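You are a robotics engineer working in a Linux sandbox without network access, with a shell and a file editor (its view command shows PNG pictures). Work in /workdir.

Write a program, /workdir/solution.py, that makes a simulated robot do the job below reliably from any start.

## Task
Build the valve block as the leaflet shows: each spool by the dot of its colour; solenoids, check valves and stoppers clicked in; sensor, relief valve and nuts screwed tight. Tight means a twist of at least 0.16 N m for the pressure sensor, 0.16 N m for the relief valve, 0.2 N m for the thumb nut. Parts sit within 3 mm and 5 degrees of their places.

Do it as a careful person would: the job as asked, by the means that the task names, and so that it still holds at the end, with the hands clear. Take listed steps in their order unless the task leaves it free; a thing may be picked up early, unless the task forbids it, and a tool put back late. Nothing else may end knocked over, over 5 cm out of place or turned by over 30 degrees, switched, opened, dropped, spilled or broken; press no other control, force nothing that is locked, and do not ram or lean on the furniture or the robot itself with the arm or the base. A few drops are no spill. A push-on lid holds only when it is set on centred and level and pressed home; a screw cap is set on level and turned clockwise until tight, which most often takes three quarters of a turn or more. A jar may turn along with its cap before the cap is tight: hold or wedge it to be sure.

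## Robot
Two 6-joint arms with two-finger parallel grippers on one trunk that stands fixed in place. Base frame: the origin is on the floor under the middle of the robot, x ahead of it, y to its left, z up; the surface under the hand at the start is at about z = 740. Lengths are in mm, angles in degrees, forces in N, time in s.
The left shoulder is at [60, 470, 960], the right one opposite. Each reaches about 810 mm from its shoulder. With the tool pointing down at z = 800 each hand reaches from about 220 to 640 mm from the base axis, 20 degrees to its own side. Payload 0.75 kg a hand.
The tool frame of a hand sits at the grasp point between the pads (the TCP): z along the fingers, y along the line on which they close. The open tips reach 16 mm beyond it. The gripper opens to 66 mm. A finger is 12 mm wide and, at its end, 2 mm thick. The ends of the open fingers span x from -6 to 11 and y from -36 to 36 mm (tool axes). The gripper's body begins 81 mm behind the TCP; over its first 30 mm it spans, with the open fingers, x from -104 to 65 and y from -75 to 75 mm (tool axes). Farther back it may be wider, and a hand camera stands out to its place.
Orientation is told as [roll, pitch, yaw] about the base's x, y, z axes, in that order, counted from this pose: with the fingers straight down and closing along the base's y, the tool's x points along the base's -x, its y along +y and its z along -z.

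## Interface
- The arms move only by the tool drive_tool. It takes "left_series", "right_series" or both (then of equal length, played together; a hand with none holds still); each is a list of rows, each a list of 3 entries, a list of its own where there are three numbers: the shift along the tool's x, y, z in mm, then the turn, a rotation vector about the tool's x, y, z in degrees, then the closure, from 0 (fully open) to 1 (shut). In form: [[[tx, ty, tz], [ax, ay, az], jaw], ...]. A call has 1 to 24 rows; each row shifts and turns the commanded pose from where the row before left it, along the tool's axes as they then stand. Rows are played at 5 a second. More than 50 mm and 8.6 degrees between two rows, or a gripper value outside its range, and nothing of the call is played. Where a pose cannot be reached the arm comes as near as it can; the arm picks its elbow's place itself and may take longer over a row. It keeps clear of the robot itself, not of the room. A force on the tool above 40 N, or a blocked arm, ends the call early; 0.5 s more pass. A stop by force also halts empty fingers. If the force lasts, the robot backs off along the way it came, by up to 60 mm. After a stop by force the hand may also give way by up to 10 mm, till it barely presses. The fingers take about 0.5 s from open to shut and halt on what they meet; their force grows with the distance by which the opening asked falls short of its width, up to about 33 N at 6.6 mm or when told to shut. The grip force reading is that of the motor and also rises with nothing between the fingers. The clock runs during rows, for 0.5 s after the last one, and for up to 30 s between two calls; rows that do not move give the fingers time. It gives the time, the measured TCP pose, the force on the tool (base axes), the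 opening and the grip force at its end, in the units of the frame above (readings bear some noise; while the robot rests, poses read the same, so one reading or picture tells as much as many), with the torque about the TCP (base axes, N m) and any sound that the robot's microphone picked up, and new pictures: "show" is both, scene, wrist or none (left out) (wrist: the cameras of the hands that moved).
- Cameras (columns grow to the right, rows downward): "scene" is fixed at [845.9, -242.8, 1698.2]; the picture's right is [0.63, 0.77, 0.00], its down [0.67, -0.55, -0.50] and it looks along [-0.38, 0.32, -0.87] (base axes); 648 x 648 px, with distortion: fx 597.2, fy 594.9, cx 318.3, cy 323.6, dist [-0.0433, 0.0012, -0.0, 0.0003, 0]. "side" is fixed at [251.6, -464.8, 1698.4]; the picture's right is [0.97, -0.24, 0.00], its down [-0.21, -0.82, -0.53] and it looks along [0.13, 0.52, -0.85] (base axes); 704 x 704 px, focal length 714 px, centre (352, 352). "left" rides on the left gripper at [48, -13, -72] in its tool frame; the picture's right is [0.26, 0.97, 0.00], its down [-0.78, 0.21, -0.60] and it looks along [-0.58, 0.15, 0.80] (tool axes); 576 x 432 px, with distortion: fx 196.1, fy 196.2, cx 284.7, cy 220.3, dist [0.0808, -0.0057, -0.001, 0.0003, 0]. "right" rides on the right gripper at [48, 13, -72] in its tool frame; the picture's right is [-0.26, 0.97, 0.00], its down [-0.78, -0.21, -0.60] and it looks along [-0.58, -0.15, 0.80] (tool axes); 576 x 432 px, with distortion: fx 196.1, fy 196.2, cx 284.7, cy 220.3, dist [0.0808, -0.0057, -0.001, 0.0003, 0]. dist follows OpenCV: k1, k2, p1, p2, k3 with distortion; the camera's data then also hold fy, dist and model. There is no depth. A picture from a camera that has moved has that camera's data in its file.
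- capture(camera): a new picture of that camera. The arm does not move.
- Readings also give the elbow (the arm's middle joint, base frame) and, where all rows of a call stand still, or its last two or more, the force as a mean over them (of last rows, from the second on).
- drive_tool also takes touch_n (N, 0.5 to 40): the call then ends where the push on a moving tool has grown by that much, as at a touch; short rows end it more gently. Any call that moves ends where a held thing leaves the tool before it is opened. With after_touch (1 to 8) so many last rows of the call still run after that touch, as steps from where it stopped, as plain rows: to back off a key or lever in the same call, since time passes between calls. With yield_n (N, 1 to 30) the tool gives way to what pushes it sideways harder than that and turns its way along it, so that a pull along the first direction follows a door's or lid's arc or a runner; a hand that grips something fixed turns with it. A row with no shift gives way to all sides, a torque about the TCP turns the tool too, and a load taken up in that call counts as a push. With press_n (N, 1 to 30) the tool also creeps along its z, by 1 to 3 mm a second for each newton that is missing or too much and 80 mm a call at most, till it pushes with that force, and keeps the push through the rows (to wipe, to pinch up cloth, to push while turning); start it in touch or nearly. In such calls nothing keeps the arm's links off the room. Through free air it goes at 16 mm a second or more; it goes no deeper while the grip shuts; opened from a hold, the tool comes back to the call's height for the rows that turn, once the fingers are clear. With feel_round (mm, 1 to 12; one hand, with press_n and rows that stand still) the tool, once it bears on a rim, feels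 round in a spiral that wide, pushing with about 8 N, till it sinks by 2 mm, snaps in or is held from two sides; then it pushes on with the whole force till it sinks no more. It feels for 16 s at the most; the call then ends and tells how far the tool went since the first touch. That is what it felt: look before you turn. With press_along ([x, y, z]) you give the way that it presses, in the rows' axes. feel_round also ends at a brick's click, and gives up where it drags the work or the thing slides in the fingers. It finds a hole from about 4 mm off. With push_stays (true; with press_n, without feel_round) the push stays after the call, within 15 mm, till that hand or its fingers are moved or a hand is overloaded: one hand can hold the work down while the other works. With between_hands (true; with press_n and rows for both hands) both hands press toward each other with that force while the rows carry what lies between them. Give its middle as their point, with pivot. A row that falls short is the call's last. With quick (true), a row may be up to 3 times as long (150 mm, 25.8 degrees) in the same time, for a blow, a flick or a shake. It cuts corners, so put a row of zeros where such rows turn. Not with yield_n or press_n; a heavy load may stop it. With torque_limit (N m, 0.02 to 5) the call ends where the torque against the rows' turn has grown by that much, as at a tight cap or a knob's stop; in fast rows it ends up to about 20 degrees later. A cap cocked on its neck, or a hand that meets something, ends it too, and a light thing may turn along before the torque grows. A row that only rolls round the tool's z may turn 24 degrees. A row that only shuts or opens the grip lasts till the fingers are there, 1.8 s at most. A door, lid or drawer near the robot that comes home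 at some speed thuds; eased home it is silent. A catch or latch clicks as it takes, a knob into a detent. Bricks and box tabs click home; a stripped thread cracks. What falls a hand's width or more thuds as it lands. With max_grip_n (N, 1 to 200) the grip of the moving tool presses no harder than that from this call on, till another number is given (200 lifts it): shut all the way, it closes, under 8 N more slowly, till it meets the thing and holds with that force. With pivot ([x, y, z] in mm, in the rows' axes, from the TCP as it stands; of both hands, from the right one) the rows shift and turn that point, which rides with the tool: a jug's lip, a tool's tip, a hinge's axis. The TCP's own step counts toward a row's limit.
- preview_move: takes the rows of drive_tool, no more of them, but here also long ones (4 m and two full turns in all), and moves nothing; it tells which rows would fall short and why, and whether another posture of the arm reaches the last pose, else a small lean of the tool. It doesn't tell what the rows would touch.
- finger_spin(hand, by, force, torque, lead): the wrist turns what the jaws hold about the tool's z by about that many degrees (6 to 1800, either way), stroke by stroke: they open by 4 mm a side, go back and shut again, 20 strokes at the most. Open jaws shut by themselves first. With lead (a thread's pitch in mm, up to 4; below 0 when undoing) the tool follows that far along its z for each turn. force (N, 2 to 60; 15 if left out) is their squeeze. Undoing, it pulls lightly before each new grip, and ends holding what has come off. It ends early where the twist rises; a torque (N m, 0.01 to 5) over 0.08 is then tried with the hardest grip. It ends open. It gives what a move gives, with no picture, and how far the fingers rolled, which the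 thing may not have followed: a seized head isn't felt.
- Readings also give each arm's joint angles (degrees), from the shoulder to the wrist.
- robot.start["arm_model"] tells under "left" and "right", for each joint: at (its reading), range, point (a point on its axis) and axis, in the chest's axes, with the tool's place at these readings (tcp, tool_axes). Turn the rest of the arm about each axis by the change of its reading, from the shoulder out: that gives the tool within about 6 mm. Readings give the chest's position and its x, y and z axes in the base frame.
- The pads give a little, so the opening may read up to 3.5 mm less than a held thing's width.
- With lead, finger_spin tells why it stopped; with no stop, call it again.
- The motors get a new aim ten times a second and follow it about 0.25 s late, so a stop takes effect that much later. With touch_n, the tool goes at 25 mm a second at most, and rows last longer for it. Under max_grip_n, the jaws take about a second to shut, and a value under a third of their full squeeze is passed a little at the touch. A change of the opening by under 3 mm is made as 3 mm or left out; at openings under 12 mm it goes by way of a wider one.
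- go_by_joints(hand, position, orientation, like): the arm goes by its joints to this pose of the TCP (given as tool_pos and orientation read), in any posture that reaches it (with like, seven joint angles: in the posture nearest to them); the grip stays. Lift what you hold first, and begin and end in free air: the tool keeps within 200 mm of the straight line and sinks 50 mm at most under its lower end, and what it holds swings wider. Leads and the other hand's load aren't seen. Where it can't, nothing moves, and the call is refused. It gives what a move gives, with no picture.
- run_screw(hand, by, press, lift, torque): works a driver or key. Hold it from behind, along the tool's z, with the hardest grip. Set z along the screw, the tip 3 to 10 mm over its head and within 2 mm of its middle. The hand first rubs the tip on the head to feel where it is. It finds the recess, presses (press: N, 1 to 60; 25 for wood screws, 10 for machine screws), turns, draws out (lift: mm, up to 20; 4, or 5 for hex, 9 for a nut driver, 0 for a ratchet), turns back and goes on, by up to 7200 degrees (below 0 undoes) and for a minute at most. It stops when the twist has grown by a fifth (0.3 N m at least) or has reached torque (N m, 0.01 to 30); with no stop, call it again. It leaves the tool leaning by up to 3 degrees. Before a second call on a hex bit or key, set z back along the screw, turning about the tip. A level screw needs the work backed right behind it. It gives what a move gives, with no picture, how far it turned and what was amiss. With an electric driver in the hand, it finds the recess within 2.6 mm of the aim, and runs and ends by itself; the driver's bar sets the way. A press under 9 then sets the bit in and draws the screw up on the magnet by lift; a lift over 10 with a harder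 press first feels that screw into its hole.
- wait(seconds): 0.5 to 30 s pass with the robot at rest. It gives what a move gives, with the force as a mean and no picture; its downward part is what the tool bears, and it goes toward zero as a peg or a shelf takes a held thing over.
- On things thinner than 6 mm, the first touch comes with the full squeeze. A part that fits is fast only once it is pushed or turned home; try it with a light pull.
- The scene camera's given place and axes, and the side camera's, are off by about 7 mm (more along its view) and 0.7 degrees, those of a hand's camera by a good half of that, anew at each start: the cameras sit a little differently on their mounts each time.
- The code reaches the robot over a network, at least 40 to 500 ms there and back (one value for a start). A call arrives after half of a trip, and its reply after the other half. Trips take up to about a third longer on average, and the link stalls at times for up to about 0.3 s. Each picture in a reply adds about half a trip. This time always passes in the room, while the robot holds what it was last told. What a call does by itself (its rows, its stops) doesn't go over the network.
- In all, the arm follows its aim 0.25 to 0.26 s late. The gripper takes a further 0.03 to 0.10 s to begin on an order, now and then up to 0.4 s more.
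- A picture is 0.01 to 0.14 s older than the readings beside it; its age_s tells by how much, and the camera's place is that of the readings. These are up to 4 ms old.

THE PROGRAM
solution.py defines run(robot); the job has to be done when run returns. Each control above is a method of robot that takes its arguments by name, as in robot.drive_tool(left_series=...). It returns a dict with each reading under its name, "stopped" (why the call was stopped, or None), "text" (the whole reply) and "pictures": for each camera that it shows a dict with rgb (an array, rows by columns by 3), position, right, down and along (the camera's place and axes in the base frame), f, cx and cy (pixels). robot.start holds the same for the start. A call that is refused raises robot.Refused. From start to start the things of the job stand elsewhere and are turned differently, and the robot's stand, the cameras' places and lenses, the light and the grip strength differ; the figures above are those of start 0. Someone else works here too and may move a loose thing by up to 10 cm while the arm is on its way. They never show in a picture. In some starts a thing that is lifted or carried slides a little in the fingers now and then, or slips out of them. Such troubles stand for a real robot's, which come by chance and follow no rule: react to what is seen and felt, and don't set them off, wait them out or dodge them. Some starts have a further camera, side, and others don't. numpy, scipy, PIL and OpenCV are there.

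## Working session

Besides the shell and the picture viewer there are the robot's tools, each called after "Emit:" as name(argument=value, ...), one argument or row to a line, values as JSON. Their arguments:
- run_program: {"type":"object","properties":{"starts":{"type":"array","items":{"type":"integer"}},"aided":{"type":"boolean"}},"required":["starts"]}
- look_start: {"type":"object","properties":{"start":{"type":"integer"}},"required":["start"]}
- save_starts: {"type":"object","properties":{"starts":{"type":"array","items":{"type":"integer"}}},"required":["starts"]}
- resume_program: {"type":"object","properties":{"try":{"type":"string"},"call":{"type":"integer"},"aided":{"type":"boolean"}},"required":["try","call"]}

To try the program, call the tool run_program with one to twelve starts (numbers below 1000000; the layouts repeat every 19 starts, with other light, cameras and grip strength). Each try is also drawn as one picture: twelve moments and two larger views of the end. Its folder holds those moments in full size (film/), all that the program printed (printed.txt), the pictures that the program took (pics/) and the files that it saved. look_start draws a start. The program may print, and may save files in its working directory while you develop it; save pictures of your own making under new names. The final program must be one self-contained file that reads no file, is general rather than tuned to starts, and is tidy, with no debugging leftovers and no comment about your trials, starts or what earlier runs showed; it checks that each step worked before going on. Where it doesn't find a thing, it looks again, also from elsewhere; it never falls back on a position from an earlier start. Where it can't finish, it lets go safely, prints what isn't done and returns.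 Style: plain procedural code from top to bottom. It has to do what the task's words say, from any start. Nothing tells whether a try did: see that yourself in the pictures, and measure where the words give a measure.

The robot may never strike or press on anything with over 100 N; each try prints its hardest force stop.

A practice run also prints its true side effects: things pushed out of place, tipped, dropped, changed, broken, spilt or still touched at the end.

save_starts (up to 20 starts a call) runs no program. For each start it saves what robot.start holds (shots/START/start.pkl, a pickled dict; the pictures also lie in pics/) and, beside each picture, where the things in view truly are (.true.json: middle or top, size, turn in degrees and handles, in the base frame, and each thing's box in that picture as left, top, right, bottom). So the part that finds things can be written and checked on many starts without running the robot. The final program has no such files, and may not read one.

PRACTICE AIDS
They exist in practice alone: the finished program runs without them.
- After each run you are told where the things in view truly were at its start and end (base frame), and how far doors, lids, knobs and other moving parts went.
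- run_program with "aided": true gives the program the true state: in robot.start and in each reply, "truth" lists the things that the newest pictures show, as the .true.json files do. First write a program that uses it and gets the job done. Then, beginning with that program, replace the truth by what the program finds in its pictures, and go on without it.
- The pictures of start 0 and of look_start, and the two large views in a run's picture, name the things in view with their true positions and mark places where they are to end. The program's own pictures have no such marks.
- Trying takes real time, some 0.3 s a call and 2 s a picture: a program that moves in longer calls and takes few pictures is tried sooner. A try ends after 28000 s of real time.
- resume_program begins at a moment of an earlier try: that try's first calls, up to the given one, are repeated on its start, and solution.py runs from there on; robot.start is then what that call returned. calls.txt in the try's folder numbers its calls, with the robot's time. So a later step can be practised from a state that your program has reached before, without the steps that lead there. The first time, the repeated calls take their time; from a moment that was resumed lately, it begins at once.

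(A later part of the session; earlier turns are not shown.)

```bash
cd /workdir && wc -l src/*.py && cat src/00_head.py src/15_world.py src/20_motion.py
```

```text
   115 src/00_head.py
   151 src/10_geometry.py
   144 src/15_world.py
   191 src/20_motion.py
   253 src/30_fixtures.py
   133 src/35_bench.py
   417 src/40_parts.py
   270 src/50_plan.py
   311 src/55_looking.py
   309 src/60_handling.py
   130 src/70_main.py
  2424 total
"""Builds the valve block."""
from itertools import product

import cv2
import numpy as np
from scipy import ndimage
from scipy.spatial.transform import Rotation

cv2.setNumThreads(1)

# ---------------------------------------------------------------- the robot

UP = np.array([0.0, 0.0, 1.0])
SIDE = {"left": 1, "right": -1}
UPPER_ARM = np.array([59.55, 0.0, 300.0])
FOREARM = 300.0
HAND_LENGTH = 200.0
FLANGE = np.array([[0.0, 0, 1], [0, 1, 0], [-1, 0, 0]])
TOOL_DOWN = np.diag([-1.0, 1, -1])
JOINT_LOW = np.array([-100.0, -70, 16, -125, 8, -168])
JOINT_HIGH = np.array([100.0, 69.3, 165, 125, 122, 168])
# Degrees by which each joint sags for each metre of lever of the elbow, the wrist and the hand, and by which friction holds it back.
SAG = np.array([[0, 0, 0], [0.97, 2.01, 1.0], [0, 2.09, 0.15], [0, 0, 2.5], [0, 0, 1.75], [0, 0, 0]])
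FRICTION = np.array([0.32, 0.15, 0.41, 0.18, 0.15, 0.29])
SAG_FRICTION = np.array([0, 0.48, 0, 0, 0, 0])
COMPLIANCE = np.array([0.29, 0.27, 0.29, 0.57, 0.57, 2.5])  # degrees per N m
STAND_FRONT, STAND_TOP, SHOULDER_RADIUS = 180.0, 850.0, 122.0
FARTHEST = 790.0  # from a shoulder to a part that may still be got at
GRIP_POINT = np.array([3.0, 0.0, 9.0])
FINGERTIP = np.array([3.75, 0.0, 16.0])
FULL_OPENING = 66.0
MOUNT_PLACE = {"left": np.array([48.4, -12.9, -71.8]), "right": np.array([48.4, 12.9, -72.2])}
MOUNT_AXES = {hand: np.array([[0.2562 * s, -0.7759, -0.5766], [0.9666, 0.2053 * s, 0.1532 * s], [0.0, -0.5965, 0.8026]])
              for hand, s in SIDE.items()}
RAIL_IN_PICTURE = 0.86  # below this share of its height, a hand's picture shows the gripper's rail
# A finger's cross sections along the tool's z: z, least x, greatest x, thickness.
FINGER = np.array([[-75, -30, 28, 28], [-50, -28, 28, 26], [-25, -17.5, 20.5, 20], [0, -7, 13, 9], [16, -1, 8.5, 2]], float)
# Boxes of the gripper's body in the tool frame; the second is the camera of the right hand.
BODY = (((-24, -75, -111), (24, 75, -81)), ((36, -4, -111), (65, 30, -81)), ((-104, -20, -142), (-30, 20, -95)),
        ((-36, -36, -235), (36, 36, -111)))

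# ---------------------------------------------------------------- the fixtures

TABLE_Z = 740.0
BORE_X, DOT_X, PORT_X = 22.0, 2.0, -28.0
BORE_Y = (66.0, 22.0, -22.0, -66.0)
STUD_Y = (96.0, -96.0)
# Round marks on the top face of each fixture: x, y and radius, from the middle of that face.
FIXTURES = {
    "block": {"top": 57.0, "half": (48.0, 110.0), "marks": np.array(
        [(DOT_X, y, 4.9) for y in BORE_Y] + [(BORE_X, y, 11.95) for y in BORE_Y]
        + [(PORT_X, y, r) for y, r in ((90, 9.6), (54, 6.1), (18, 8.75), (-18, 8.75), (-54, 6.1), (-90, 7.45))])},
    "long tray": {"top": 17.0, "likely": (45, -280, 0), "half": (58.0, 120.0), "marks": np.array(
        [(-32, y, r) for y, r in ((100, 9.5), (50, 6.1), (0, 6.4), (-50, 8.4), (-100, 8.3))] + [(30, 90, 9.4)], float)},
    "short tray": {"top": 17.0, "likely": (45, 275, 0), "half": (58.0, 110.0), "marks": np.array(
        [(-30, y, 8.35) for y in (87, 29, -29, -87)] + [(30, y, 11.6) for y in (87, 29, -29, -87)], float)},
}
PLATE_HALF, PLATE_TOP = (65.0, 150.0), 12.0
CLAMP = ((122, -30, (8.0, 11.0), "black"), (113, -38, (21.0, 4.0), "steel"))  # at each end of the block: y, top, half sizes
STUD_SHOULDER, STUD_HEIGHT = 39.5, 62.0
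LEAFLET_HALF, LEAFLET_LEAN, LEAFLET_HEIGHT, LEAFLET_DEPTH = 211.0, 152.0, 264.0, 190.0

# ---------------------------------------------------------------- the parts

# Colours after white balance: middle and spread of log(R/G) and of log(B/G), range of the log brightness.
MAT_RGB = np.array([88.0, 112.0, 104.0])
COLOURS = {
    "mat": (-0.22, 0.045, -0.07, 0.035, 3.9, 5.2), "tray": (0.02, 0.04, -0.07, 0.045, 3.9, 5.6),
    "steel": (-0.04, 0.07, -0.01, 0.04, 4.1, 5.7), "black": (-0.01, 0.06, 0.0, 0.045, 2.5, 4.4),
    "blue": (-0.42, 0.14, 0.6, 0.16, 4.2, 5.6), "red": (0.9, 0.25, 0.04, 0.08, 4.6, 5.5),
    "plum": (0.8, 0.25, 0.04, 0.08, 4.0, 5.2), "orange": (0.55, 0.09, -0.6, 0.17, 4.7, 5.6),
    "brass": (0.11, 0.11, -0.6, 0.25, 4.25, 5.6), "yellow": (0.14, 0.07, -1.0, 0.3, 4.5, 5.6),
    "hole": (0.6, 0.5, -0.3, 0.35, 2.5, 4.1), "dark plum": (1.05, 0.3, 0.04, 0.08, 3.0, 4.2),
}
CLASSES = tuple(COLOURS)
# Each part is a stack of cylinders from its lower end up: (height of the cylinder's top, radius, colour).
# The holes are the radii of the openings in its lower and upper end.
SPOOL = ((9, 8, "steel"), (16, 4.5, "steel"), (26, 8, "steel"), (34, 4.5, "steel"))
SHAPES = {
    "red spool": {"stack": SPOOL + ((48, 6.5, "red"),), "holes": (0, 0)},
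    "blue spool": {"stack": SPOOL + ((48, 6.5, "blue"),), "holes": (0, 0)},
    "solenoid": {"stack": ((7, 11.5, "brass"), (12, 14, "brass"), (49, 14, "black"), (64, 8, "orange")), "holes": (7, 0)},
    "strap": {"stack": ((216, 15, "blue"),), "holes": (0, 0)},
    "nut": {"stack": ((9, 8.5, "brass"), (12, 11, "brass"), (26, 13, "brass")), "holes": (4.5, 4.5)},
    "strainer": {"stack": ((2.5, 8, "brass"), (21, 7.5, "steel"), (25, 9, "yellow"), (47, 4.5, "yellow")), "holes": (0, 0)},
    "sensor": {"stack": ((8, 8, "steel"), (17, 12.5, "steel"), (26, 11.5, "steel"), (47, 12, "black"), (54, 6.5, "black")),
               "holes": (5, 0)},
    "relief valve": {"stack": ((20, 6, "steel"), (29, 10, "brass"), (41, 7, "brass"), (58, 13.5, "blue")), "holes": (0, 0)},
    "check valve": {"stack": ((18, 5.2, "steel"), (30, 8.3, "brass")), "holes": (0, 0)},
    "stopper": {"stack": ((9.5, 7.8, "plum"), (11.3, 10.4, "plum"), (22, 7.5, "plum")), "holes": (0, 5.6)},
}
STRAP_THICKNESS = 8.0
STRAP_HOLES = [(y, 8.8) for y in BORE_Y] + [(y, 4.7) for y in STUD_Y]
COUNTS = {"red spool": 2, "blue spool": 2, "solenoid": 4, "strap": 1, "nut": 2, "strainer": 1, "sensor": 1,
          "relief valve": 1, "check valve": 2, "stopper": 2}
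# Where a part is gripped: its depth along the tool's z, then the heights over its lower end, the usual one first.
GRIPS = {"red spool": (9.5, 41.5, 21, 6), "blue spool": (9.5, 41.5, 21, 6), "solenoid": (5, 38, 20, 58), "strap": (9, 108, 84, 132, 46, 170),
         "nut": (7, 20, 15), "strainer": (9, 40, 14), "sensor": (6, 39, 18), "relief valve": (6, 50, 25, 10),
         "check valve": (9.5, 26, 20, 8), "stopper": (11, 18.5, 5)}
# How a part goes in, by the height of its lower end over the block's top:
# where it meets its hole, where it is let go, and where it ends.
FITS = {"red spool": (0, -28, -37), "blue spool": (0, -28, -37), "solenoid": (11, -9, -9), "strap": (62, 41, 40),
        "nut": (62, 57, 47.5), "strainer": (0, -24, -36.5), "sensor": (10, -3, -8), "relief valve": (0, -15.5, -20),
        "check valve": (0, -18, -18), "stopper": (0, -10, -10)}
# The height of a second edge on which a part may catch.
INNER_EDGES = {"red spool": -9, "blue spool": -9, "solenoid": 0, "strap": 55, "strainer": -15, "sensor": 0}
CLICKING = ("solenoid", "check valve", "stopper")
# The degrees by which a threaded part is turned, and the height at which its thread takes.
THREADS = {"nut": (2130, 55), "sensor": (1080, -3.5), "relief valve": (1060, -15.5)}
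TIGHTENING_TORQUE = 0.27

ARM = {}
STATE = {}


# ---------------------------------------------------------------- what is in the way

CELL = 2.0
CORNER = np.array([60.0, -1000.0])
CELLS = (460, 1000)
MARGINS = (0.0, 1.5, 3.0, 5.0, 8.0, 12.0, 18.0)


def on_fixture(name, points):
    """Base-frame places of points given from the middle of a fixture's top face."""
    pose = STATE["fixture"][name]
    return pose[:3] + np.asarray(points, float) @ about(2, pose[3]).T


def ring(count):
    a = np.arange(count) * 2 * np.pi / count
    return np.stack([np.cos(a), np.sin(a), 0 * a], 1)


def fixed_boxes():
    """The fixtures as boxes on the table: pose of the top face's middle, half sizes, colour."""
    block = STATE["fixture"]["block"]
    boxes = [(np.array([block[0], block[1], TABLE_Z + PLATE_TOP, block[3]]), PLATE_HALF, "black")]
    boxes += [(pose, FIXTURES[name]["half"], "steel" if name == "block" else "tray") for name, pose in STATE["fixture"].items()]
    for y in STUD_Y:
        for height, radius in ((STUD_SHOULDER, 6.5), (STUD_HEIGHT, 3.7)):
            boxes.append((np.append(on_fixture("block", [BORE_X, y, height]), block[3]), (radius, radius), "steel"))
    for side in (1, -1):
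        for y, height, half, colour in CLAMP:
            boxes.append((np.append(on_fixture("block", [0, side * y, height]), block[3]), half, colour))
    if "rest" in STATE:
        rest = STATE["rest"]
        boxes.append((rest + [0, 0, -9, 0], (21.0, 66.0), "tray"))
        for y in (43, -43):
            boxes.append((rest + np.append(about(2, rest[3]) @ [0, y, 0], 0), (21.0, 5.0), "tray"))
    return boxes


def within_reach(places):
    return np.min([np.linalg.norm(places[..., :2] - shoulder[:2], axis=-1) for shoulder in STATE["shoulder"].values()], 0) < FARTHEST


def patch(centre, reach):
    """The cells of the height map round a place, as slices, with their middles."""
    low = np.clip(((centre[:2] - reach - CORNER) / CELL).astype(int), 0, CELLS)
    high = np.clip(((centre[:2] + reach - CORNER) / CELL).astype(int) + 2, 0, CELLS)
    cells = np.stack(np.meshgrid(np.arange(low[0], high[0]), np.arange(low[1], high[1]), indexing="ij"), -1)
    return (slice(low[0], high[0]), slice(low[1], high[1])), CORNER + cells * CELL


def height_map():
    heights = np.full(CELLS, TABLE_Z, np.float32)
    for pose, half, _ in fixed_boxes():
        cells, xy = patch(pose, np.hypot(*half))
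        inside = (np.abs((xy - pose[:2]) @ about(2, pose[3])[:2, :2]) <= half).all(-1)
        heights[cells] = np.maximum(heights[cells], np.where(inside, pose[2], 0))
    heights[:int((STAND_FRONT - CORNER[0]) / CELL)] = STAND_TOP
    for shoulder in STATE["shoulder"].values():
        cells, xy = patch(shoulder, SHOULDER_RADIUS)
        heights[cells] = np.where(np.linalg.norm(xy - shoulder[:2], axis=-1) < SHOULDER_RADIUS, shoulder[2] + 40, heights[cells])
    leaflet = STATE.get("leaflet")
    if leaflet is None:
        behind = CORNER[0] + np.arange(CELLS[0]) * CELL - STATE["fixture"]["block"][0] - 140
        return np.maximum(heights, TABLE_Z + np.clip(behind * LEAFLET_HEIGHT / LEAFLET_LEAN, 0, LEAFLET_HEIGHT)[:, None])
    cells, xy = patch(leaflet, 320)
    local = (xy - leaflet[:2]) @ about(2, leaflet[2])[:2, :2]
    inside = (np.abs(local[..., 1]) < LEAFLET_HALF + 6) & (local[..., 0] < LEAFLET_DEPTH + 6)
    slope = np.clip((local[..., 0] + 6) * LEAFLET_HEIGHT / LEAFLET_LEAN, 0, LEAFLET_HEIGHT)
    heights[cells] = np.maximum(heights[cells], TABLE_Z + slope * inside)
    return heights


def obstacles(*without, further=()):
    """The grown height maps of the fixtures, of all parts but some, and of some further ones."""
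    heights = STATE["heights"].copy()
    for part in but(STATE["loose"] + STATE["fitted"], *without) + list(further):
        cells, xy = patch(part["p"], half_length(part["kind"]) + 12)
        above = np.concatenate([xy, np.full(xy.shape[:2] + (1,), 1000.0)], -1)
        heights[cells] = np.maximum(heights[cells], 1000 - cast(part, above, -UP + 0 * above)[0])
    return grown(heights)


def height_at(heights, points):
    """The values of a map at the cells under some points."""
    row, column = (((points[..., k] - CORNER[k]) / CELL + 0.5).astype(np.int32) for k in (0, 1))
    return heights.reshape((-1,) + heights.shape[2:]).take(row * CELLS[1] + column, 0, mode="clip")


def in_sight(heights, points, eye):
    """Tells for each point whether the line to an eye passes over everything in a height map."""
    way = unit(eye - points)
    line = points[..., None, :] + way[..., None, :] * np.geomspace(8, 400, 24)[:, None]
    return ((line[..., 2] > height_at(heights, line)) | (line[..., 2] > eye[..., 2:])).all(-1)


def grown(heights):
    """The height map grown by each of the margins."""
    maps = []
    for margin in MARGINS:
        cells = int(round(margin / CELL + 0.1))
        disc = cv2.getStructuringElement(cv2.MORPH_ELLIPSE, (2 * cells + 1,) * 2)
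        maps.append(cv2.dilate(heights.astype(np.float32), disc) + np.float32(0.5 * margin))
    return np.stack(maps, -1)


def clearance(maps, points):
    """The margin that each set of points keeps from everything in the maps; negative in a collision."""
    clear = (points[..., 2, None] > height_at(maps, points)).all(-2).sum(-1)
    return np.array((-1.0,) + MARGINS)[clear]


def finger_points(opening):
    """Points on both fingers in the tool frame."""
    points = []
    for z in (16, 12, 8, 4, 0, -6, -12, -18, -25, -33, -42, -52, -63, -75):
        low, high, thick = (np.interp(z, FINGER[:, 0], FINGER[:, k]) for k in (1, 2, 3))
        middle = (low + high) / 2
        outer = [(middle + (x - middle) * 0.8, thick) for x in (low, middle, high)]
        points += [(x, opening / 2 + y, z) for x, y in [(low, 0), (high, 0)] + outer]
    return np.array([np.array(points) * [1, side, 1] for side in (1, -1)])


def body_points(hand):
    if "body" not in ARM[hand]:
        points = []
        for low, high in BODY:
            axes = [np.linspace(a, b, int((b - a) / 19) + 2) for a, b in zip(low, high)]
            grid = np.stack(np.meshgrid(*axes), -1).reshape(-1, 3)
            points.append(grid[((grid == low) | (grid == high)).any(1)])
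        ARM[hand]["body"] = np.concatenate(points) * [1, -SIDE[hand], 1]
    return ARM[hand]["body"]


def arm_clearance(hand, maps, q, extra):
    """Clearance of the gripper's body, the forearm and further points in the tool frame, at many postures."""
    tool, rooms = np.concatenate([body_points(hand), extra.reshape(-1, 3)]).astype(np.float32), []
    for some in np.array_split(q, len(q) // 200 + 1):
        elbow, wrist, p, axes = (a.astype(np.float32) for a in arm_points(hand, some))
        forearm = wrist[:, None] + (elbow - wrist)[:, None] * np.linspace(0, 1, 9, dtype=np.float32)[:, None]
        forearm = (forearm[:, :, None] + (ring(4) * 30 - UP * 35).astype(np.float32)).reshape(len(some), 36, 3)
        rooms.append(clearance(maps, np.concatenate([p[:, None] + tool @ back(axes), forearm], 1)))
    return np.concatenate(rooms)


# ---------------------------------------------------------------- moving

class Trouble(Exception):
    """A step did not go as planned."""


def take_readings(reply):
    for hand, arm in ARM.items():
        if hand + "_joint angles" not in reply:
            continue
        read = np.delete(np.array(reply[hand + "_joint angles"], float), 2)
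        roll, pitch, yaw = reply[hand + "_orientation"]
        axes = about(2, yaw) @ about(1, pitch) @ about(0, roll) @ TOOL_DOWN
        solved = posture(hand, np.array(reply[hand + "_tool_pos"], float), axes)
        arm["read"] = (read + solved) / 2 if np.abs(solved - read).max() < 0.4 else read
        arm["width"] = float(reply[hand + "_width"])
        arm["force"] = np.array(reply[hand + "_wrist_force"], float)
        arm["torque"] = np.array(reply[hand + "_wrist_torque"], float)
    STATE["time"] = reply.get("time", STATE.get("time", 0.0))
    if any(word in str(reply.get("heard")) for word in ("snap", "click")):
        STATE["click"] = STATE["time"]
    return reply


def call(control, **arguments):
    try:
        return take_readings(getattr(STATE["robot"], control)(**arguments))
    except STATE["robot"].Refused as refusal:
        raise Trouble("the robot refused a call: %s" % refusal)


def joints_now(hand):
    return ARM[hand]["read"] + ARM[hand]["error"][:6]


def pose_now(hand):
    return tool_pose(hand, joints_now(hand))


def closure(opening):
    return float(np.clip(1 - opening / FULL_OPENING, 0, 1))


def still_rows(hand, count):
    return [[[0.0, 0.0, 0.0], [0.0, 0.0, 0.0], ARM[hand]["jaw"]]] * count


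def rows_through(hand, orders, pace):
    """Rows that lead the commanded pose through joint orders. They are rounded as the robot rounds them."""
    rows, last = [], ARM[hand]["order"]
    p, axes = tool_pose(hand, last)
    for order in orders:
        share = np.linspace(0, 1, 25)
        places, frames_on_way = tool_pose(hand, last + share[:, None] * (order - last))
        steps = np.maximum(np.linalg.norm(np.diff(places, axis=0), axis=1) / 46,
                           np.linalg.norm(turn_vector(back(frames_on_way[:-1]) @ frames_on_way[1:]), axis=1) / 7.9) / pace
        gone = np.append(0, np.cumsum(steps + 1e-9))
        share = np.interp(np.linspace(0, gone[-1], int(gone[-1]) + 2)[1:], gone, share)
        for place, frame in zip(*tool_pose(hand, last + share[:, None] * (order - last))):
            shift, twist = (axes.T @ (place - p)).round(1), turn_vector(axes.T @ frame).round(2)
            rows.append([shift.tolist(), twist.tolist(), ARM[hand]["jaw"]])
            p, axes = p + axes @ shift, axes @ turn(twist)
        last = order
    exact = posture(hand, p, axes)
    ARM[hand]["order"] = exact if np.abs(exact - last).max() < 0.5 else last.copy()
    return rows


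def play(hand, orders, rest=0, show="none", pause=0, **options):
    """Drives through joint orders, with some rows at rest before and after them. Ends at the first stop."""
    rows = still_rows(hand, pause) + rows_through(hand, orders, 3 if options.get("quick") else 1) + still_rows(hand, rest)
    for first in range(0, len(rows), 24):
        last = first + 24 >= len(rows)
        reply = call("drive_tool", **{hand + "_series": rows[first:first + 24]}, show=show if last else "none", **options)
        if reply["stopped"] or "short by" in reply["text"]:
            set_order(hand)
            return {**reply, "stopped": reply["stopped"] or "out of reach"}
    return reply


def set_order(hand):
    """Orders the arm outright to where it is, so that the commanded pose is known again."""
    order = ARM[hand]["read"] - sag(hand, joints_now(hand))
    for order in (order, np.clip(order, JOINT_LOW + 1, JOINT_HIGH - 1), ARM[hand]["read"]):
        p, axes = tool_pose(hand, order)
        p, angles = p.round(1), Rotation.from_matrix(axes @ TOOL_DOWN).as_euler("xyz", degrees=True).round(1)
        exact = posture(hand, p, Rotation.from_euler("xyz", angles, degrees=True).as_matrix() @ TOOL_DOWN)
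        try:
            call("go_by_joints", hand=hand, position=p.tolist(), orientation=angles.tolist(), like=np.insert(order, 2, 0).tolist())
        except Trouble:
            continue
        ARM[hand]["order"] = exact if np.abs(exact - order).max() < 1 else order
        break
    ARM[hand].update(aim=joints_now(hand), way=np.zeros(6))


def set_opening(hand, opening, rows=2, **options):
    ARM[hand]["jaw"] = closure(opening)
    return play(hand, [], rows, **options)


def levers(hand, q):
    """Metres by which the elbow, the wrist and the hand's end (over the wrist) sink for a turn of each joint by one radian."""
    elbow, wrist, p, _ = (a[..., 2] for a in arm_points(hand, q + np.vstack([np.zeros(6), np.eye(6) * 0.01])))
    heights = np.stack([elbow, wrist, p - wrist], 1)
    return (heights[0] - heights[1:]) / np.radians(0.01) / 1000


def sag(hand, q, push=0.0):
    """How far the joints stand from their orders under the arm's weight, while the fingertips push down with so many newtons."""
    lever = levers(hand, q)
    return (SAG * lever).sum(1) - COMPLIANCE * push * (lever @ [0, 1, 1.045])


def steer(hand, path, rest=0, push=0.0, **options):
    """Follows postures. Each joint's order makes up for its sag and runs ahead by what friction holds it back."""
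    arm, orders = ARM[hand], []
    arm["way"] = arm["way"] * (np.abs(np.array(path) - arm["aim"]).max(0) > 0.06)
    for q, force in zip(path, np.broadcast_to(push, len(path))):
        moves = ((q - arm["aim"]) * arm["way"] > 0) | (np.abs(q - arm["aim"]) > 0.06)
        arm["way"] = np.where(moves, np.sign(q - arm["aim"]), arm["way"])
        arm["aim"] = np.where(moves, q, arm["aim"])
        friction = arm["friction"] + SAG_FRICTION * np.abs(sag(hand, q))
        orders.append(arm["aim"] - arm["error"][:6] - sag(hand, q, force) + arm["way"] * friction - arm["trim"])
    return play(hand, orders, rest, **options)


def relax(hand, **options):
    """Takes the strain off the arm where it stands."""
    ARM[hand].update(aim=joints_now(hand), way=np.zeros(6), trim=np.zeros(6))
    return steer(hand, [joints_now(hand)], **options)


def postures(hand, p, axes):
    path = posture(hand, p, axes)
    if np.isnan(path).any():
        raise Trouble("the way leads out of reach")
    return path


def home_in(hand, p, axes, point, tolerance, above=UP):
    """Comes down to a tool pose with every joint under way, up to three times, till a point of the tool hits its place."""
    arm, heights = ARM[hand], np.array([16.0, 8.5, 3.5, 1.0, 0.0])
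    path = postures(hand, p + above * heights[:, None], axes)
    way = np.where(path[-1] - path[-3] < -1e-3, -1.0, 1.0)
    path -= way * np.maximum([0.7, 0.7, 0.7, 1.2, 1.2, 1.2] - (path[-1] - path[0]) * way, 0) * heights[:, None] / heights[0]
    for attempt, gain in enumerate((0.9, 0.6, 0.0)):
        steer(hand, path[[2, 0, 0, 1, 2, 3, 4] if attempt else [0, 0, 1, 2, 3, 4]])
        now, off = pose_now(hand), np.clip(joints_now(hand) - arm["aim"], -0.8, 0.8)
        if attempt == 0:
            arm["friction"] = np.clip(arm["friction"] - 0.1 * off * way, FRICTION - 0.15, FRICTION + 0.2)
        if np.linalg.norm((now[0] + now[1] @ point - p - axes @ point) * [1, 1, 0.3]) < tolerance * (1 + 0.3 * attempt):
            break
        arm["trim"] = arm["trim"] + gain * off


def held_points(hand):
    held = ARM[hand]["held"]
    return np.zeros((0, 3)) if held is None else hull_points(held)[::4]


def route(hand, goal, maps):
    """The corners of the roomiest way to a posture over everything in the maps."""
    start, best = joints_now(hand), (-np.inf, None)
    extra = np.vstack([finger_points(max(ARM[hand]["width"], FULL_OPENING * (1 - ARM[hand]["jaw"])))[:, ::3].reshape(-1, 3), held_points(hand)])
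    for lift in (0, 5, 10, 16, 24, 34):
        raised = [np.maximum(q - [0, lift, 0, 0, 0, 0], np.minimum(q, JOINT_LOW + 3)) for q in (start, goal)]
        corners = [start] + raised * (lift > 0) + [goal]
        path = np.vstack([np.linspace(a, b, int(np.abs(b - a).max() / 2.5) + 3)[1:] for a, b in zip(corners, corners[1:])])
        places = tool_pose(hand, path)[0]
        from_ends = np.minimum(*(np.linalg.norm(places - tool_pose(hand, q)[0], axis=1) for q in (start, goal)))
        room = (arm_clearance(hand, maps, path, extra) - np.minimum(0.4 * from_ends, MARGINS[-1])).min()
        if room > best[0]:
            best = (room, corners[1:])
        if room >= 0:
            break
    return best[1]


def travel(hand, goal, maps, rest=0, show="none"):
    """Goes to a posture through free air."""
    ARM[hand]["trim"] = np.zeros(6)
    reply = steer(hand, route(hand, goal, maps), rest, show=show)
    if reply["stopped"] == "out of reach":
        reply = steer(hand, route(hand, goal, maps), rest, show=show)
    if reply["stopped"]:
        withdraw(hand, 30)
        raise Trouble("the arm was stopped on its way: " + str(reply["stopped"]))
    return reply
```

```bash
cd /workdir && cat src/60_handling.py
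```

```text
# ---------------------------------------------------------------- taking up and putting down

def height_over(hand, p):
    return pose_now(hand)[0][2] - p[2]


def grasp_pose(move):
    """The grasp of a move with the tool pose for it, from where the part is now thought to be."""
    part = move["part"]
    held, axis = loosened(grasp(part["kind"], move["grasp"]), part["axis"], move["slip"])
    return (held,) + tool_for(held, part["p"], axis, move["line"])


def pick_cost(move, wider=0.0):
    (held, p, axes), part = grasp_pose(move), move["part"]
    return tool_cost(move["hand"], p[None], axes[None], HOVER, held["opening"][None] + wider, obstacles(part), floor_under(part["p"]))[0]


def look_before(move):
    """Goes over the part of a move and measures it and its neighbours. Tells whether the move still holds."""
    hand, part = move["hand"], move["part"]
    (held, p, axes), cost, before = grasp_pose(move), pick_cost(move), dict(part)
    hover = postures(hand, p + way_in(axes) * HOVER, axes)
    set_order(hand)
    views = [view for view in best_views(STATE["looks"], part["p"], 2) if np.linalg.norm(view["p"] - part["p"]) < 260]
    eye = camera_pose(hand, hover - ARM[hand]["error"][:6], ARM[hand]["error"])[0]
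    if not any(angle_between(view["p"] - part["p"], eye - part["p"]) > 30 for view in views):
        views += look_from_aside(hand, part, [eye], hover)
    roomy = arm_clearance(hand, obstacles(), hover[None], finger_points(FULL_OPENING))[0] >= 8
    views.append(view_from(hand, hover, obstacles(), FULL_OPENING if roomy else held["opening"]))
    review(views, part["p"])
    there = any(other is part for other in STATE["loose"])
    STATE["looks"] = views if there else []
    return (there and np.linalg.norm(part["p"] - before["p"]) < 20 and angle_between(part["axis"], before["axis"]) < 12
            and pick_cost(move) < cost + 2.5)


def sink(hand, p, axes, way):
    """Goes the last bit down to a tool pose. Gives the height at which the tool stays over it."""
    above = max(height_over(hand, p), 1.0) / way[2]
    steer(hand, postures(hand, p + way * np.outer([0.7, 0.4, 0.2, 0.07, 0], above), axes))
    extra = 0.0
    for _ in range(2):
        if height_over(hand, p) > 0.8:
            extra += min(height_over(hand, p), 2.5)
            steer(hand, postures(hand, (p - UP * extra)[None], axes))
    return height_over(hand, p)


def withdraw(hand, height=HOVER, **options):
    """Lifts the tool clear of what lies between the fingers."""
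    p, axes = pose_now(hand)
    path = posture(hand, p + way_in(axes) * np.outer([0.05, 0.12, 0.25, 0.45, 0.7, 1], height), axes)
    path = path[~np.isnan(path).any(1)]
    return steer(hand, path if len(path) else [joints_now(hand) - [0, 5, 0, 0, 0, 0]], **options)


def still_held(hand):
    held = ARM[hand]["held"]
    if not max(min(held["grip"], held["width"] - 1) - 3.5, 2.5) < ARM[hand]["width"] < held["grip"] + 3.5:
        raise Trouble("the %s slipped in the fingers" % held["kind"])


def lift(hand, height=HOVER):
    """Lifts the held part, and lets go of it if it is stuck."""
    held, (p, axes) = ARM[hand]["held"], pose_now(hand)
    if withdraw(hand, height)["stopped"] and height_over(hand, p) < 10:
        STATE["loose"] = STATE["loose"] + [loose_part(held["kind"], p + axes @ held["p"], axes @ held["axis"])]
        let_go(hand)
        raise Trouble("the %s did not come up" % held["kind"])


def take_up(move):
    """Grips the part of a move and lifts it."""
    hand, part = move["hand"], move["part"]
    (held, p, axes), cost = grasp_pose(move), pick_cost(move)
    opening = held["opening"] + max(wider for wider in (0, 3, 6, 10) if pick_cost(move, wider) <= cost + 0.9)
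    ARM[hand]["jaw"], STATE["looks"] = closure(opening), []
    part.update(sure=False, failed=part.get("failed", 0) + blame(hand, held))
    home_in(hand, p + way_in(axes) * 17, axes, GRIP_POINT, 1.8, way_in(axes))
    if sink(hand, p, axes, way_in(axes)) > 3.5:
        withdraw(hand)
        raise Trouble("the fingers did not get down beside the " + part["kind"])
    p, axes = pose_now(hand)
    set_opening(hand, 0, 3)
    thickest = max(held["width"], 2 * stack(part["kind"])[2].max() - 1.5)
    if not max(held["width"] - 7, 3) < ARM[hand]["width"] < thickest + 3:
        set_opening(hand, max(opening, ARM[hand]["width"] + 7), 2)
        withdraw(hand)
        raise Trouble("the fingers missed the " + part["kind"])
    if not any(move["slip"]) and not held["axis"][1]:
        held.update(p=axes.T @ (part["p"] - p) * [1, 0, 1], axis=unit(axes.T @ part["axis"] * [1, 0, 1]))
    ARM[hand]["held"] = {**held, "p": held["p"] * [1, 0, 1], "grip": ARM[hand]["width"], "origin": part, "line": move["line"]}
    STATE["loose"] = but(STATE["loose"], part)
    lift(hand)
    still_held(hand)


def let_go(hand, **options):
    relax(hand)
    set_opening(hand, max(ARM[hand]["held"]["width"], ARM[hand]["width"]) + 7.5, 2)
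    ARM[hand]["held"] = None
    return withdraw(hand, **options)


def lower(hand, p, axes, goal, push=0.0, step=3.0):
    """Leads the tool straight down to a height over p, with a push that grows on the way. Gives the height reached."""
    height = max(height_over(hand, p), goal)
    count = max(int((height - goal) / step) + 1, 3 if push else 1)
    share = np.arange(1, count + 1) / count
    steer(hand, postures(hand, p + np.outer(height + share * (goal - height), UP), axes), push=push * share)
    return height_over(hand, p)


def put_down(hand, end, line):
    """Sets the held part down on the bench."""
    p, axes = tool_for(ARM[hand]["held"], end["p"], end["axis"], line)
    travel(hand, postures(hand, p + UP * HOVER, axes), obstacles(), 1, "wrist")
    steer(hand, postures(hand, p + np.outer([30, 18, 11, 7], UP), axes))
    if ARM[hand]["width"] < 2.5:
        raise Trouble("the %s fell out of the fingers" % end["kind"])
    if lower(hand, p, axes, -3) < -1.5:
        lower(hand, p, axes, -5.5)
    STATE["loose"] = STATE["loose"] + [loose_part(end["kind"], end["p"], end["axis"])]
    let_go(hand)


def clear_hands(seats):
    """After trouble: sets down what a hand still holds, or looks for what it has lost."""
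    for hand, arm in ARM.items():
        held, (p, axes) = arm["held"], pose_now(hand)
        if held is None:
            continue
        part = {"kind": held["kind"], "p": p + axes @ held["p"], "axis": axes @ held["axis"]}
        if arm["width"] < 2.5:
            arm["held"], STATE["last seen"][held["kind"]] = None, part["p"]
            withdraw(hand)
            search(held["kind"])
        else:
            move = plan_move(part, of_kind(seats, held["kind"]), 1, False, hand)
            put_down(hand, *((move["end"], move["end line"]) if np.isfinite(move["cost"]) else (held["origin"], held["line"])))


def push_aside(move):
    """Takes up the part of a move and pushes another one along the bench with it."""
    hand, pushed = move["hand"], move["pushed"]
    take_up(move)
    path, axes = tool_for(ARM[hand]["held"], move["path"], move["end axis"], move["end line"])
    travel(hand, postures(hand, path[0] + UP * HOVER, axes), obstacles())
    still_held(hand)
    home_in(hand, path[0] + UP * 12, axes, GRIP_POINT, 2.0)
    if sink(hand, path[0], axes, UP) < 4:
        steer(hand, postures(hand, np.linspace(*path, int(np.linalg.norm(path[1] - path[0]) / 4) + 2), axes))
        pushed["p"] = pushed["p"] + move["shift"]
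    pushed.update(sure=False, failed=0)
    withdraw(hand)


# ---------------------------------------------------------------- fitting

def feel_for_hole(hand, p, axes, force):
    """Lets the arm feel round for a hole. Gives the place p, shifted to where it found one."""
    relax(hand)
    if not play(hand, [], 3, press_n=force, feel_round=4, press_along=(axes.T @ -UP).tolist())["stopped"]:
        set_order(hand)
    return np.append(pose_now(hand)[0][:2], p[2])


def lead_in(hand, kind, p, axes):
    """Leads the held part from over its hole down to where it is let go. Tells whether it got far enough."""
    (meets, release, _), began = FITS[kind], STATE["time"]
    for edge in sorted({meets, INNER_EDGES.get(kind, meets)}, reverse=True):
        depth = max(edge - 5, release)
        if lower(hand, p, axes, depth - 1) > depth + 2 and lower(hand, p, axes, depth - 1, 5) > depth + 2 and STATE["click"] <= began:
            p = feel_for_hole(hand, p, axes, 10)
            if height_over(hand, p) > depth + 2.5 and STATE["click"] <= began:
                return False
    if kind in CLICKING:
        for push in (8, 16, 22, 27):
            if STATE["click"] <= began and ARM[hand]["width"] > 2.5:
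                if lower(hand, p, axes, max(release - 2, height_over(hand, p) - (14 if push < 10 else 4)), push, 4) > -3.5:
                    return STATE["click"] > began
        return True
    for push in (0, 4, 8):
        if height_over(hand, p) > release + 1.5:
            lower(hand, p, axes, max(release - 0.5, height_over(hand, p) - 14), push, 5)
    return height_over(hand, p) < release + 4


def check_seated(hand, part, view):
    """Makes sure that a part is seen in its seat, in the view at hand or else in one more from aside."""
    for _ in range(2):
        rating = rated(part, [free_pixels(view, STATE["loose"])])
        if rating["share"] > -0.2 and rating["seen"] > 0.04:
            return
        view = (look_from_aside(hand, part, [view["p"]], joints_now(hand)) + [view])[0]
    if rated(part, [free_pixels(view, STATE["loose"])])["share"] < -0.2:
        take_back(part)


def put_in(hand, seat, line):
    """Brings the held part over its seat and leads it in."""
    held, kind, meets = ARM[hand]["held"], seat["kind"], FITS[seat["kind"]][0]
    p, axes = tool_for(held, raised_to(seat, 0), seat["axis"], line)
    travel(hand, postures(hand, p + UP * (meets + 26), axes), obstacles(), 1, "wrist")
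    still_held(hand)
    began, tip = STATE["time"], held["p"] - held["axis"] * half_length(kind) * (kind != "strap")
    home_in(hand, p + UP * (meets + 5), axes, tip, 0.9)
    if not lead_in(hand, kind, p, axes):
        STATE["failed"][kind] = STATE["failed"].get(kind, 0) + blame(hand, held)
        relax(hand)
        lift(hand, max(meets + 26 - height_over(hand, p), 15))
        raise Trouble("the %s did not go in" % kind)
    clicked = STATE["click"] > began
    part = {**seat, "seat": seat, "done": clicked if kind in CLICKING else kind not in THREADS, "turned": 0.0, "presses": 0}
    part["p"] = raised_to(seat, THREADS[kind][1]) if kind in THREADS else seat["p"]
    STATE["fitted"].append(part)
    view = hand_view(hand, let_go(hand, rest=1, show="wrist"))
    if kind not in CLICKING:
        check_seated(hand, part, view)


def take_back(part):
    STATE["fitted"] = but(STATE["fitted"], part)
    STATE["last seen"][part["kind"]] = part["p"]
    search(part["kind"])
    raise Trouble("the %s is not in its seat" % part["kind"])


def press_home(part):
    """Pushes a part down with the shut fingertips till it clicks."""
    kind, began = part["kind"], STATE["time"]
    yaw, pitch = (a.ravel() for a in np.meshgrid(np.arange(-180, 180, 15.0), np.arange(-30, 31, 5.0)))
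    axes = np.concatenate([tool_axes(yaw, pitch), tool_axes(yaw) @ about(0, pitch)])
    p, maps = part["p"] + UP * half_length(kind) - axes @ FINGERTIP, obstacles(part)
    costs = np.array([tool_cost(hand, p, axes, HOVER, 0 * p[:, 0], maps, TABLE_Z) for hand in SIDE])
    side, k = np.unravel_index((costs + STATE["random"].random(costs.shape) * part["presses"]).argmin(), costs.shape)
    hand, p, axes = list(SIDE)[side], p[k], axes[k]
    part["presses"] += 1
    take_turn(hand)
    ARM[hand]["jaw"] = 1.0
    travel(hand, postures(hand, p + UP * HOVER, axes), obstacles())
    home_in(hand, p + UP * (4 - FITS[kind][2]), axes, FINGERTIP, 1.2)
    for push in (5, 16, 24, 30, 36):
        if STATE["click"] <= began and height_over(hand, p) > -4:
            lower(hand, p, axes, max(-1, height_over(hand, p) - (24 if push < 10 else 5)), push, 4)
    gone = height_over(hand, p) <= -4
    relax(hand)
    withdraw(hand)
    part["done"] = STATE["click"] > began
    if not part["done"] and (gone or part["presses"] > 1):
        take_back(part)


def turning_grasp(part):
    """The hand, grasp and cross lines, in clockwise order, for the longest easy stroke round an upright part."""
    kind, maps, best = part["kind"], obstacles(part), (np.inf,)
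    table, lines = grasps(kind), ring(48)[::-1]
    for index in np.nonzero(table["usual"] & (table["axis"][:, 2] < -0.75) & (table["cost"] == 0))[0]:
        held = grasp(kind, index)
        held["p"] = held["p"] - [3.5, 0, 0]
        p, axes = tool_for(held, part["p"], UP, lines)
        for hand in SIDE:
            costs = tool_cost(hand, p, axes, 25, np.full(len(p), held["width"] + 7.5), maps, STATE["fixture"]["block"][2])
            q = posture(hand, p, axes)
            for count in (37, 31, 25, 22, 19, 16, 13, 10, 7):
                runs = (np.arange(len(p))[:, None] + np.arange(count)) % len(p)
                smooth = np.nan_to_num(np.abs(np.diff(q[runs], axis=1)), nan=99).max((1, 2)) < 25
                total = np.where(smooth, costs[runs].max(1) + 75 / count + abs(held["axis"][0]) * 12, np.inf)
                if total.min() < best[0]:
                    best = (total.min(), hand, held, lines[runs[total.argmin()]])
    if not np.isfinite(best[0]):
        raise Trouble("no hand can turn the " + kind)
    return best[1:]


def screw_tight(part):
    """Turns a part clockwise, stroke by stroke, till the twist stops two strokes running."""
    kind, (hand, held, lines) = part["kind"], turning_grasp(part)
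    (whole, takes), stroke, opening, tight = THREADS[kind], 7.5 * (len(lines) - 1), held["width"] + 7.5, 0
    p, axes = tool_for(held, part["p"], UP, lines[0])
    take_turn(hand)
    ARM[hand]["jaw"] = closure(opening)
    travel(hand, postures(hand, p + UP * HOVER, axes), obstacles())
    home_in(hand, p + UP * 20, axes, GRIP_POINT, 1.0)
    sink(hand, p, axes, UP)
    for _ in range(int(1.7 * whole / stroke) + 4):
        part["p"] = raised_to(part["seat"], np.interp(part["turned"] + stroke / 2, [0, whole], [takes, FITS[kind][2]]))
        path = postures(hand, *tool_for(held, part["p"] - UP * 1.2, UP, lines))
        quick = bool(part["turned"] + stroke + 90 < whole and not tight)
        ARM[hand]["jaw"] = 1.0
        reply = steer(hand, path[3::3] if quick else path[1:], pause=1, quick=quick, torque_limit=TIGHTENING_TORQUE)
        gripped, reached = ARM[hand]["width"] > held["width"] - 6, np.abs(path - joints_now(hand)).max(1).argmin()
        twisted = "torque" in str(reply["stopped"]) or reply[hand + "_wrist_torque"][2] > TIGHTENING_TORQUE
        part["turned"], tight = part["turned"] + 7.5 * reached, tight + 1 if twisted else 0
        ARM[hand]["jaw"] = closure(opening)
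        if tight == 2 or not gripped:
            break
        steer(hand, path[:reached + 1:3][::-1], pause=1, quick=True)
    set_opening(hand, opening, 2)
    view = hand_view(hand, withdraw(hand, rest=1, show="wrist"))
    if not gripped:
        take_back(part)
    check_seated(hand, part, view)
    if tight < 2:
        raise Trouble("the %s does not get tight" % kind)
    part.update(p=part["seat"]["p"], done=True)
```

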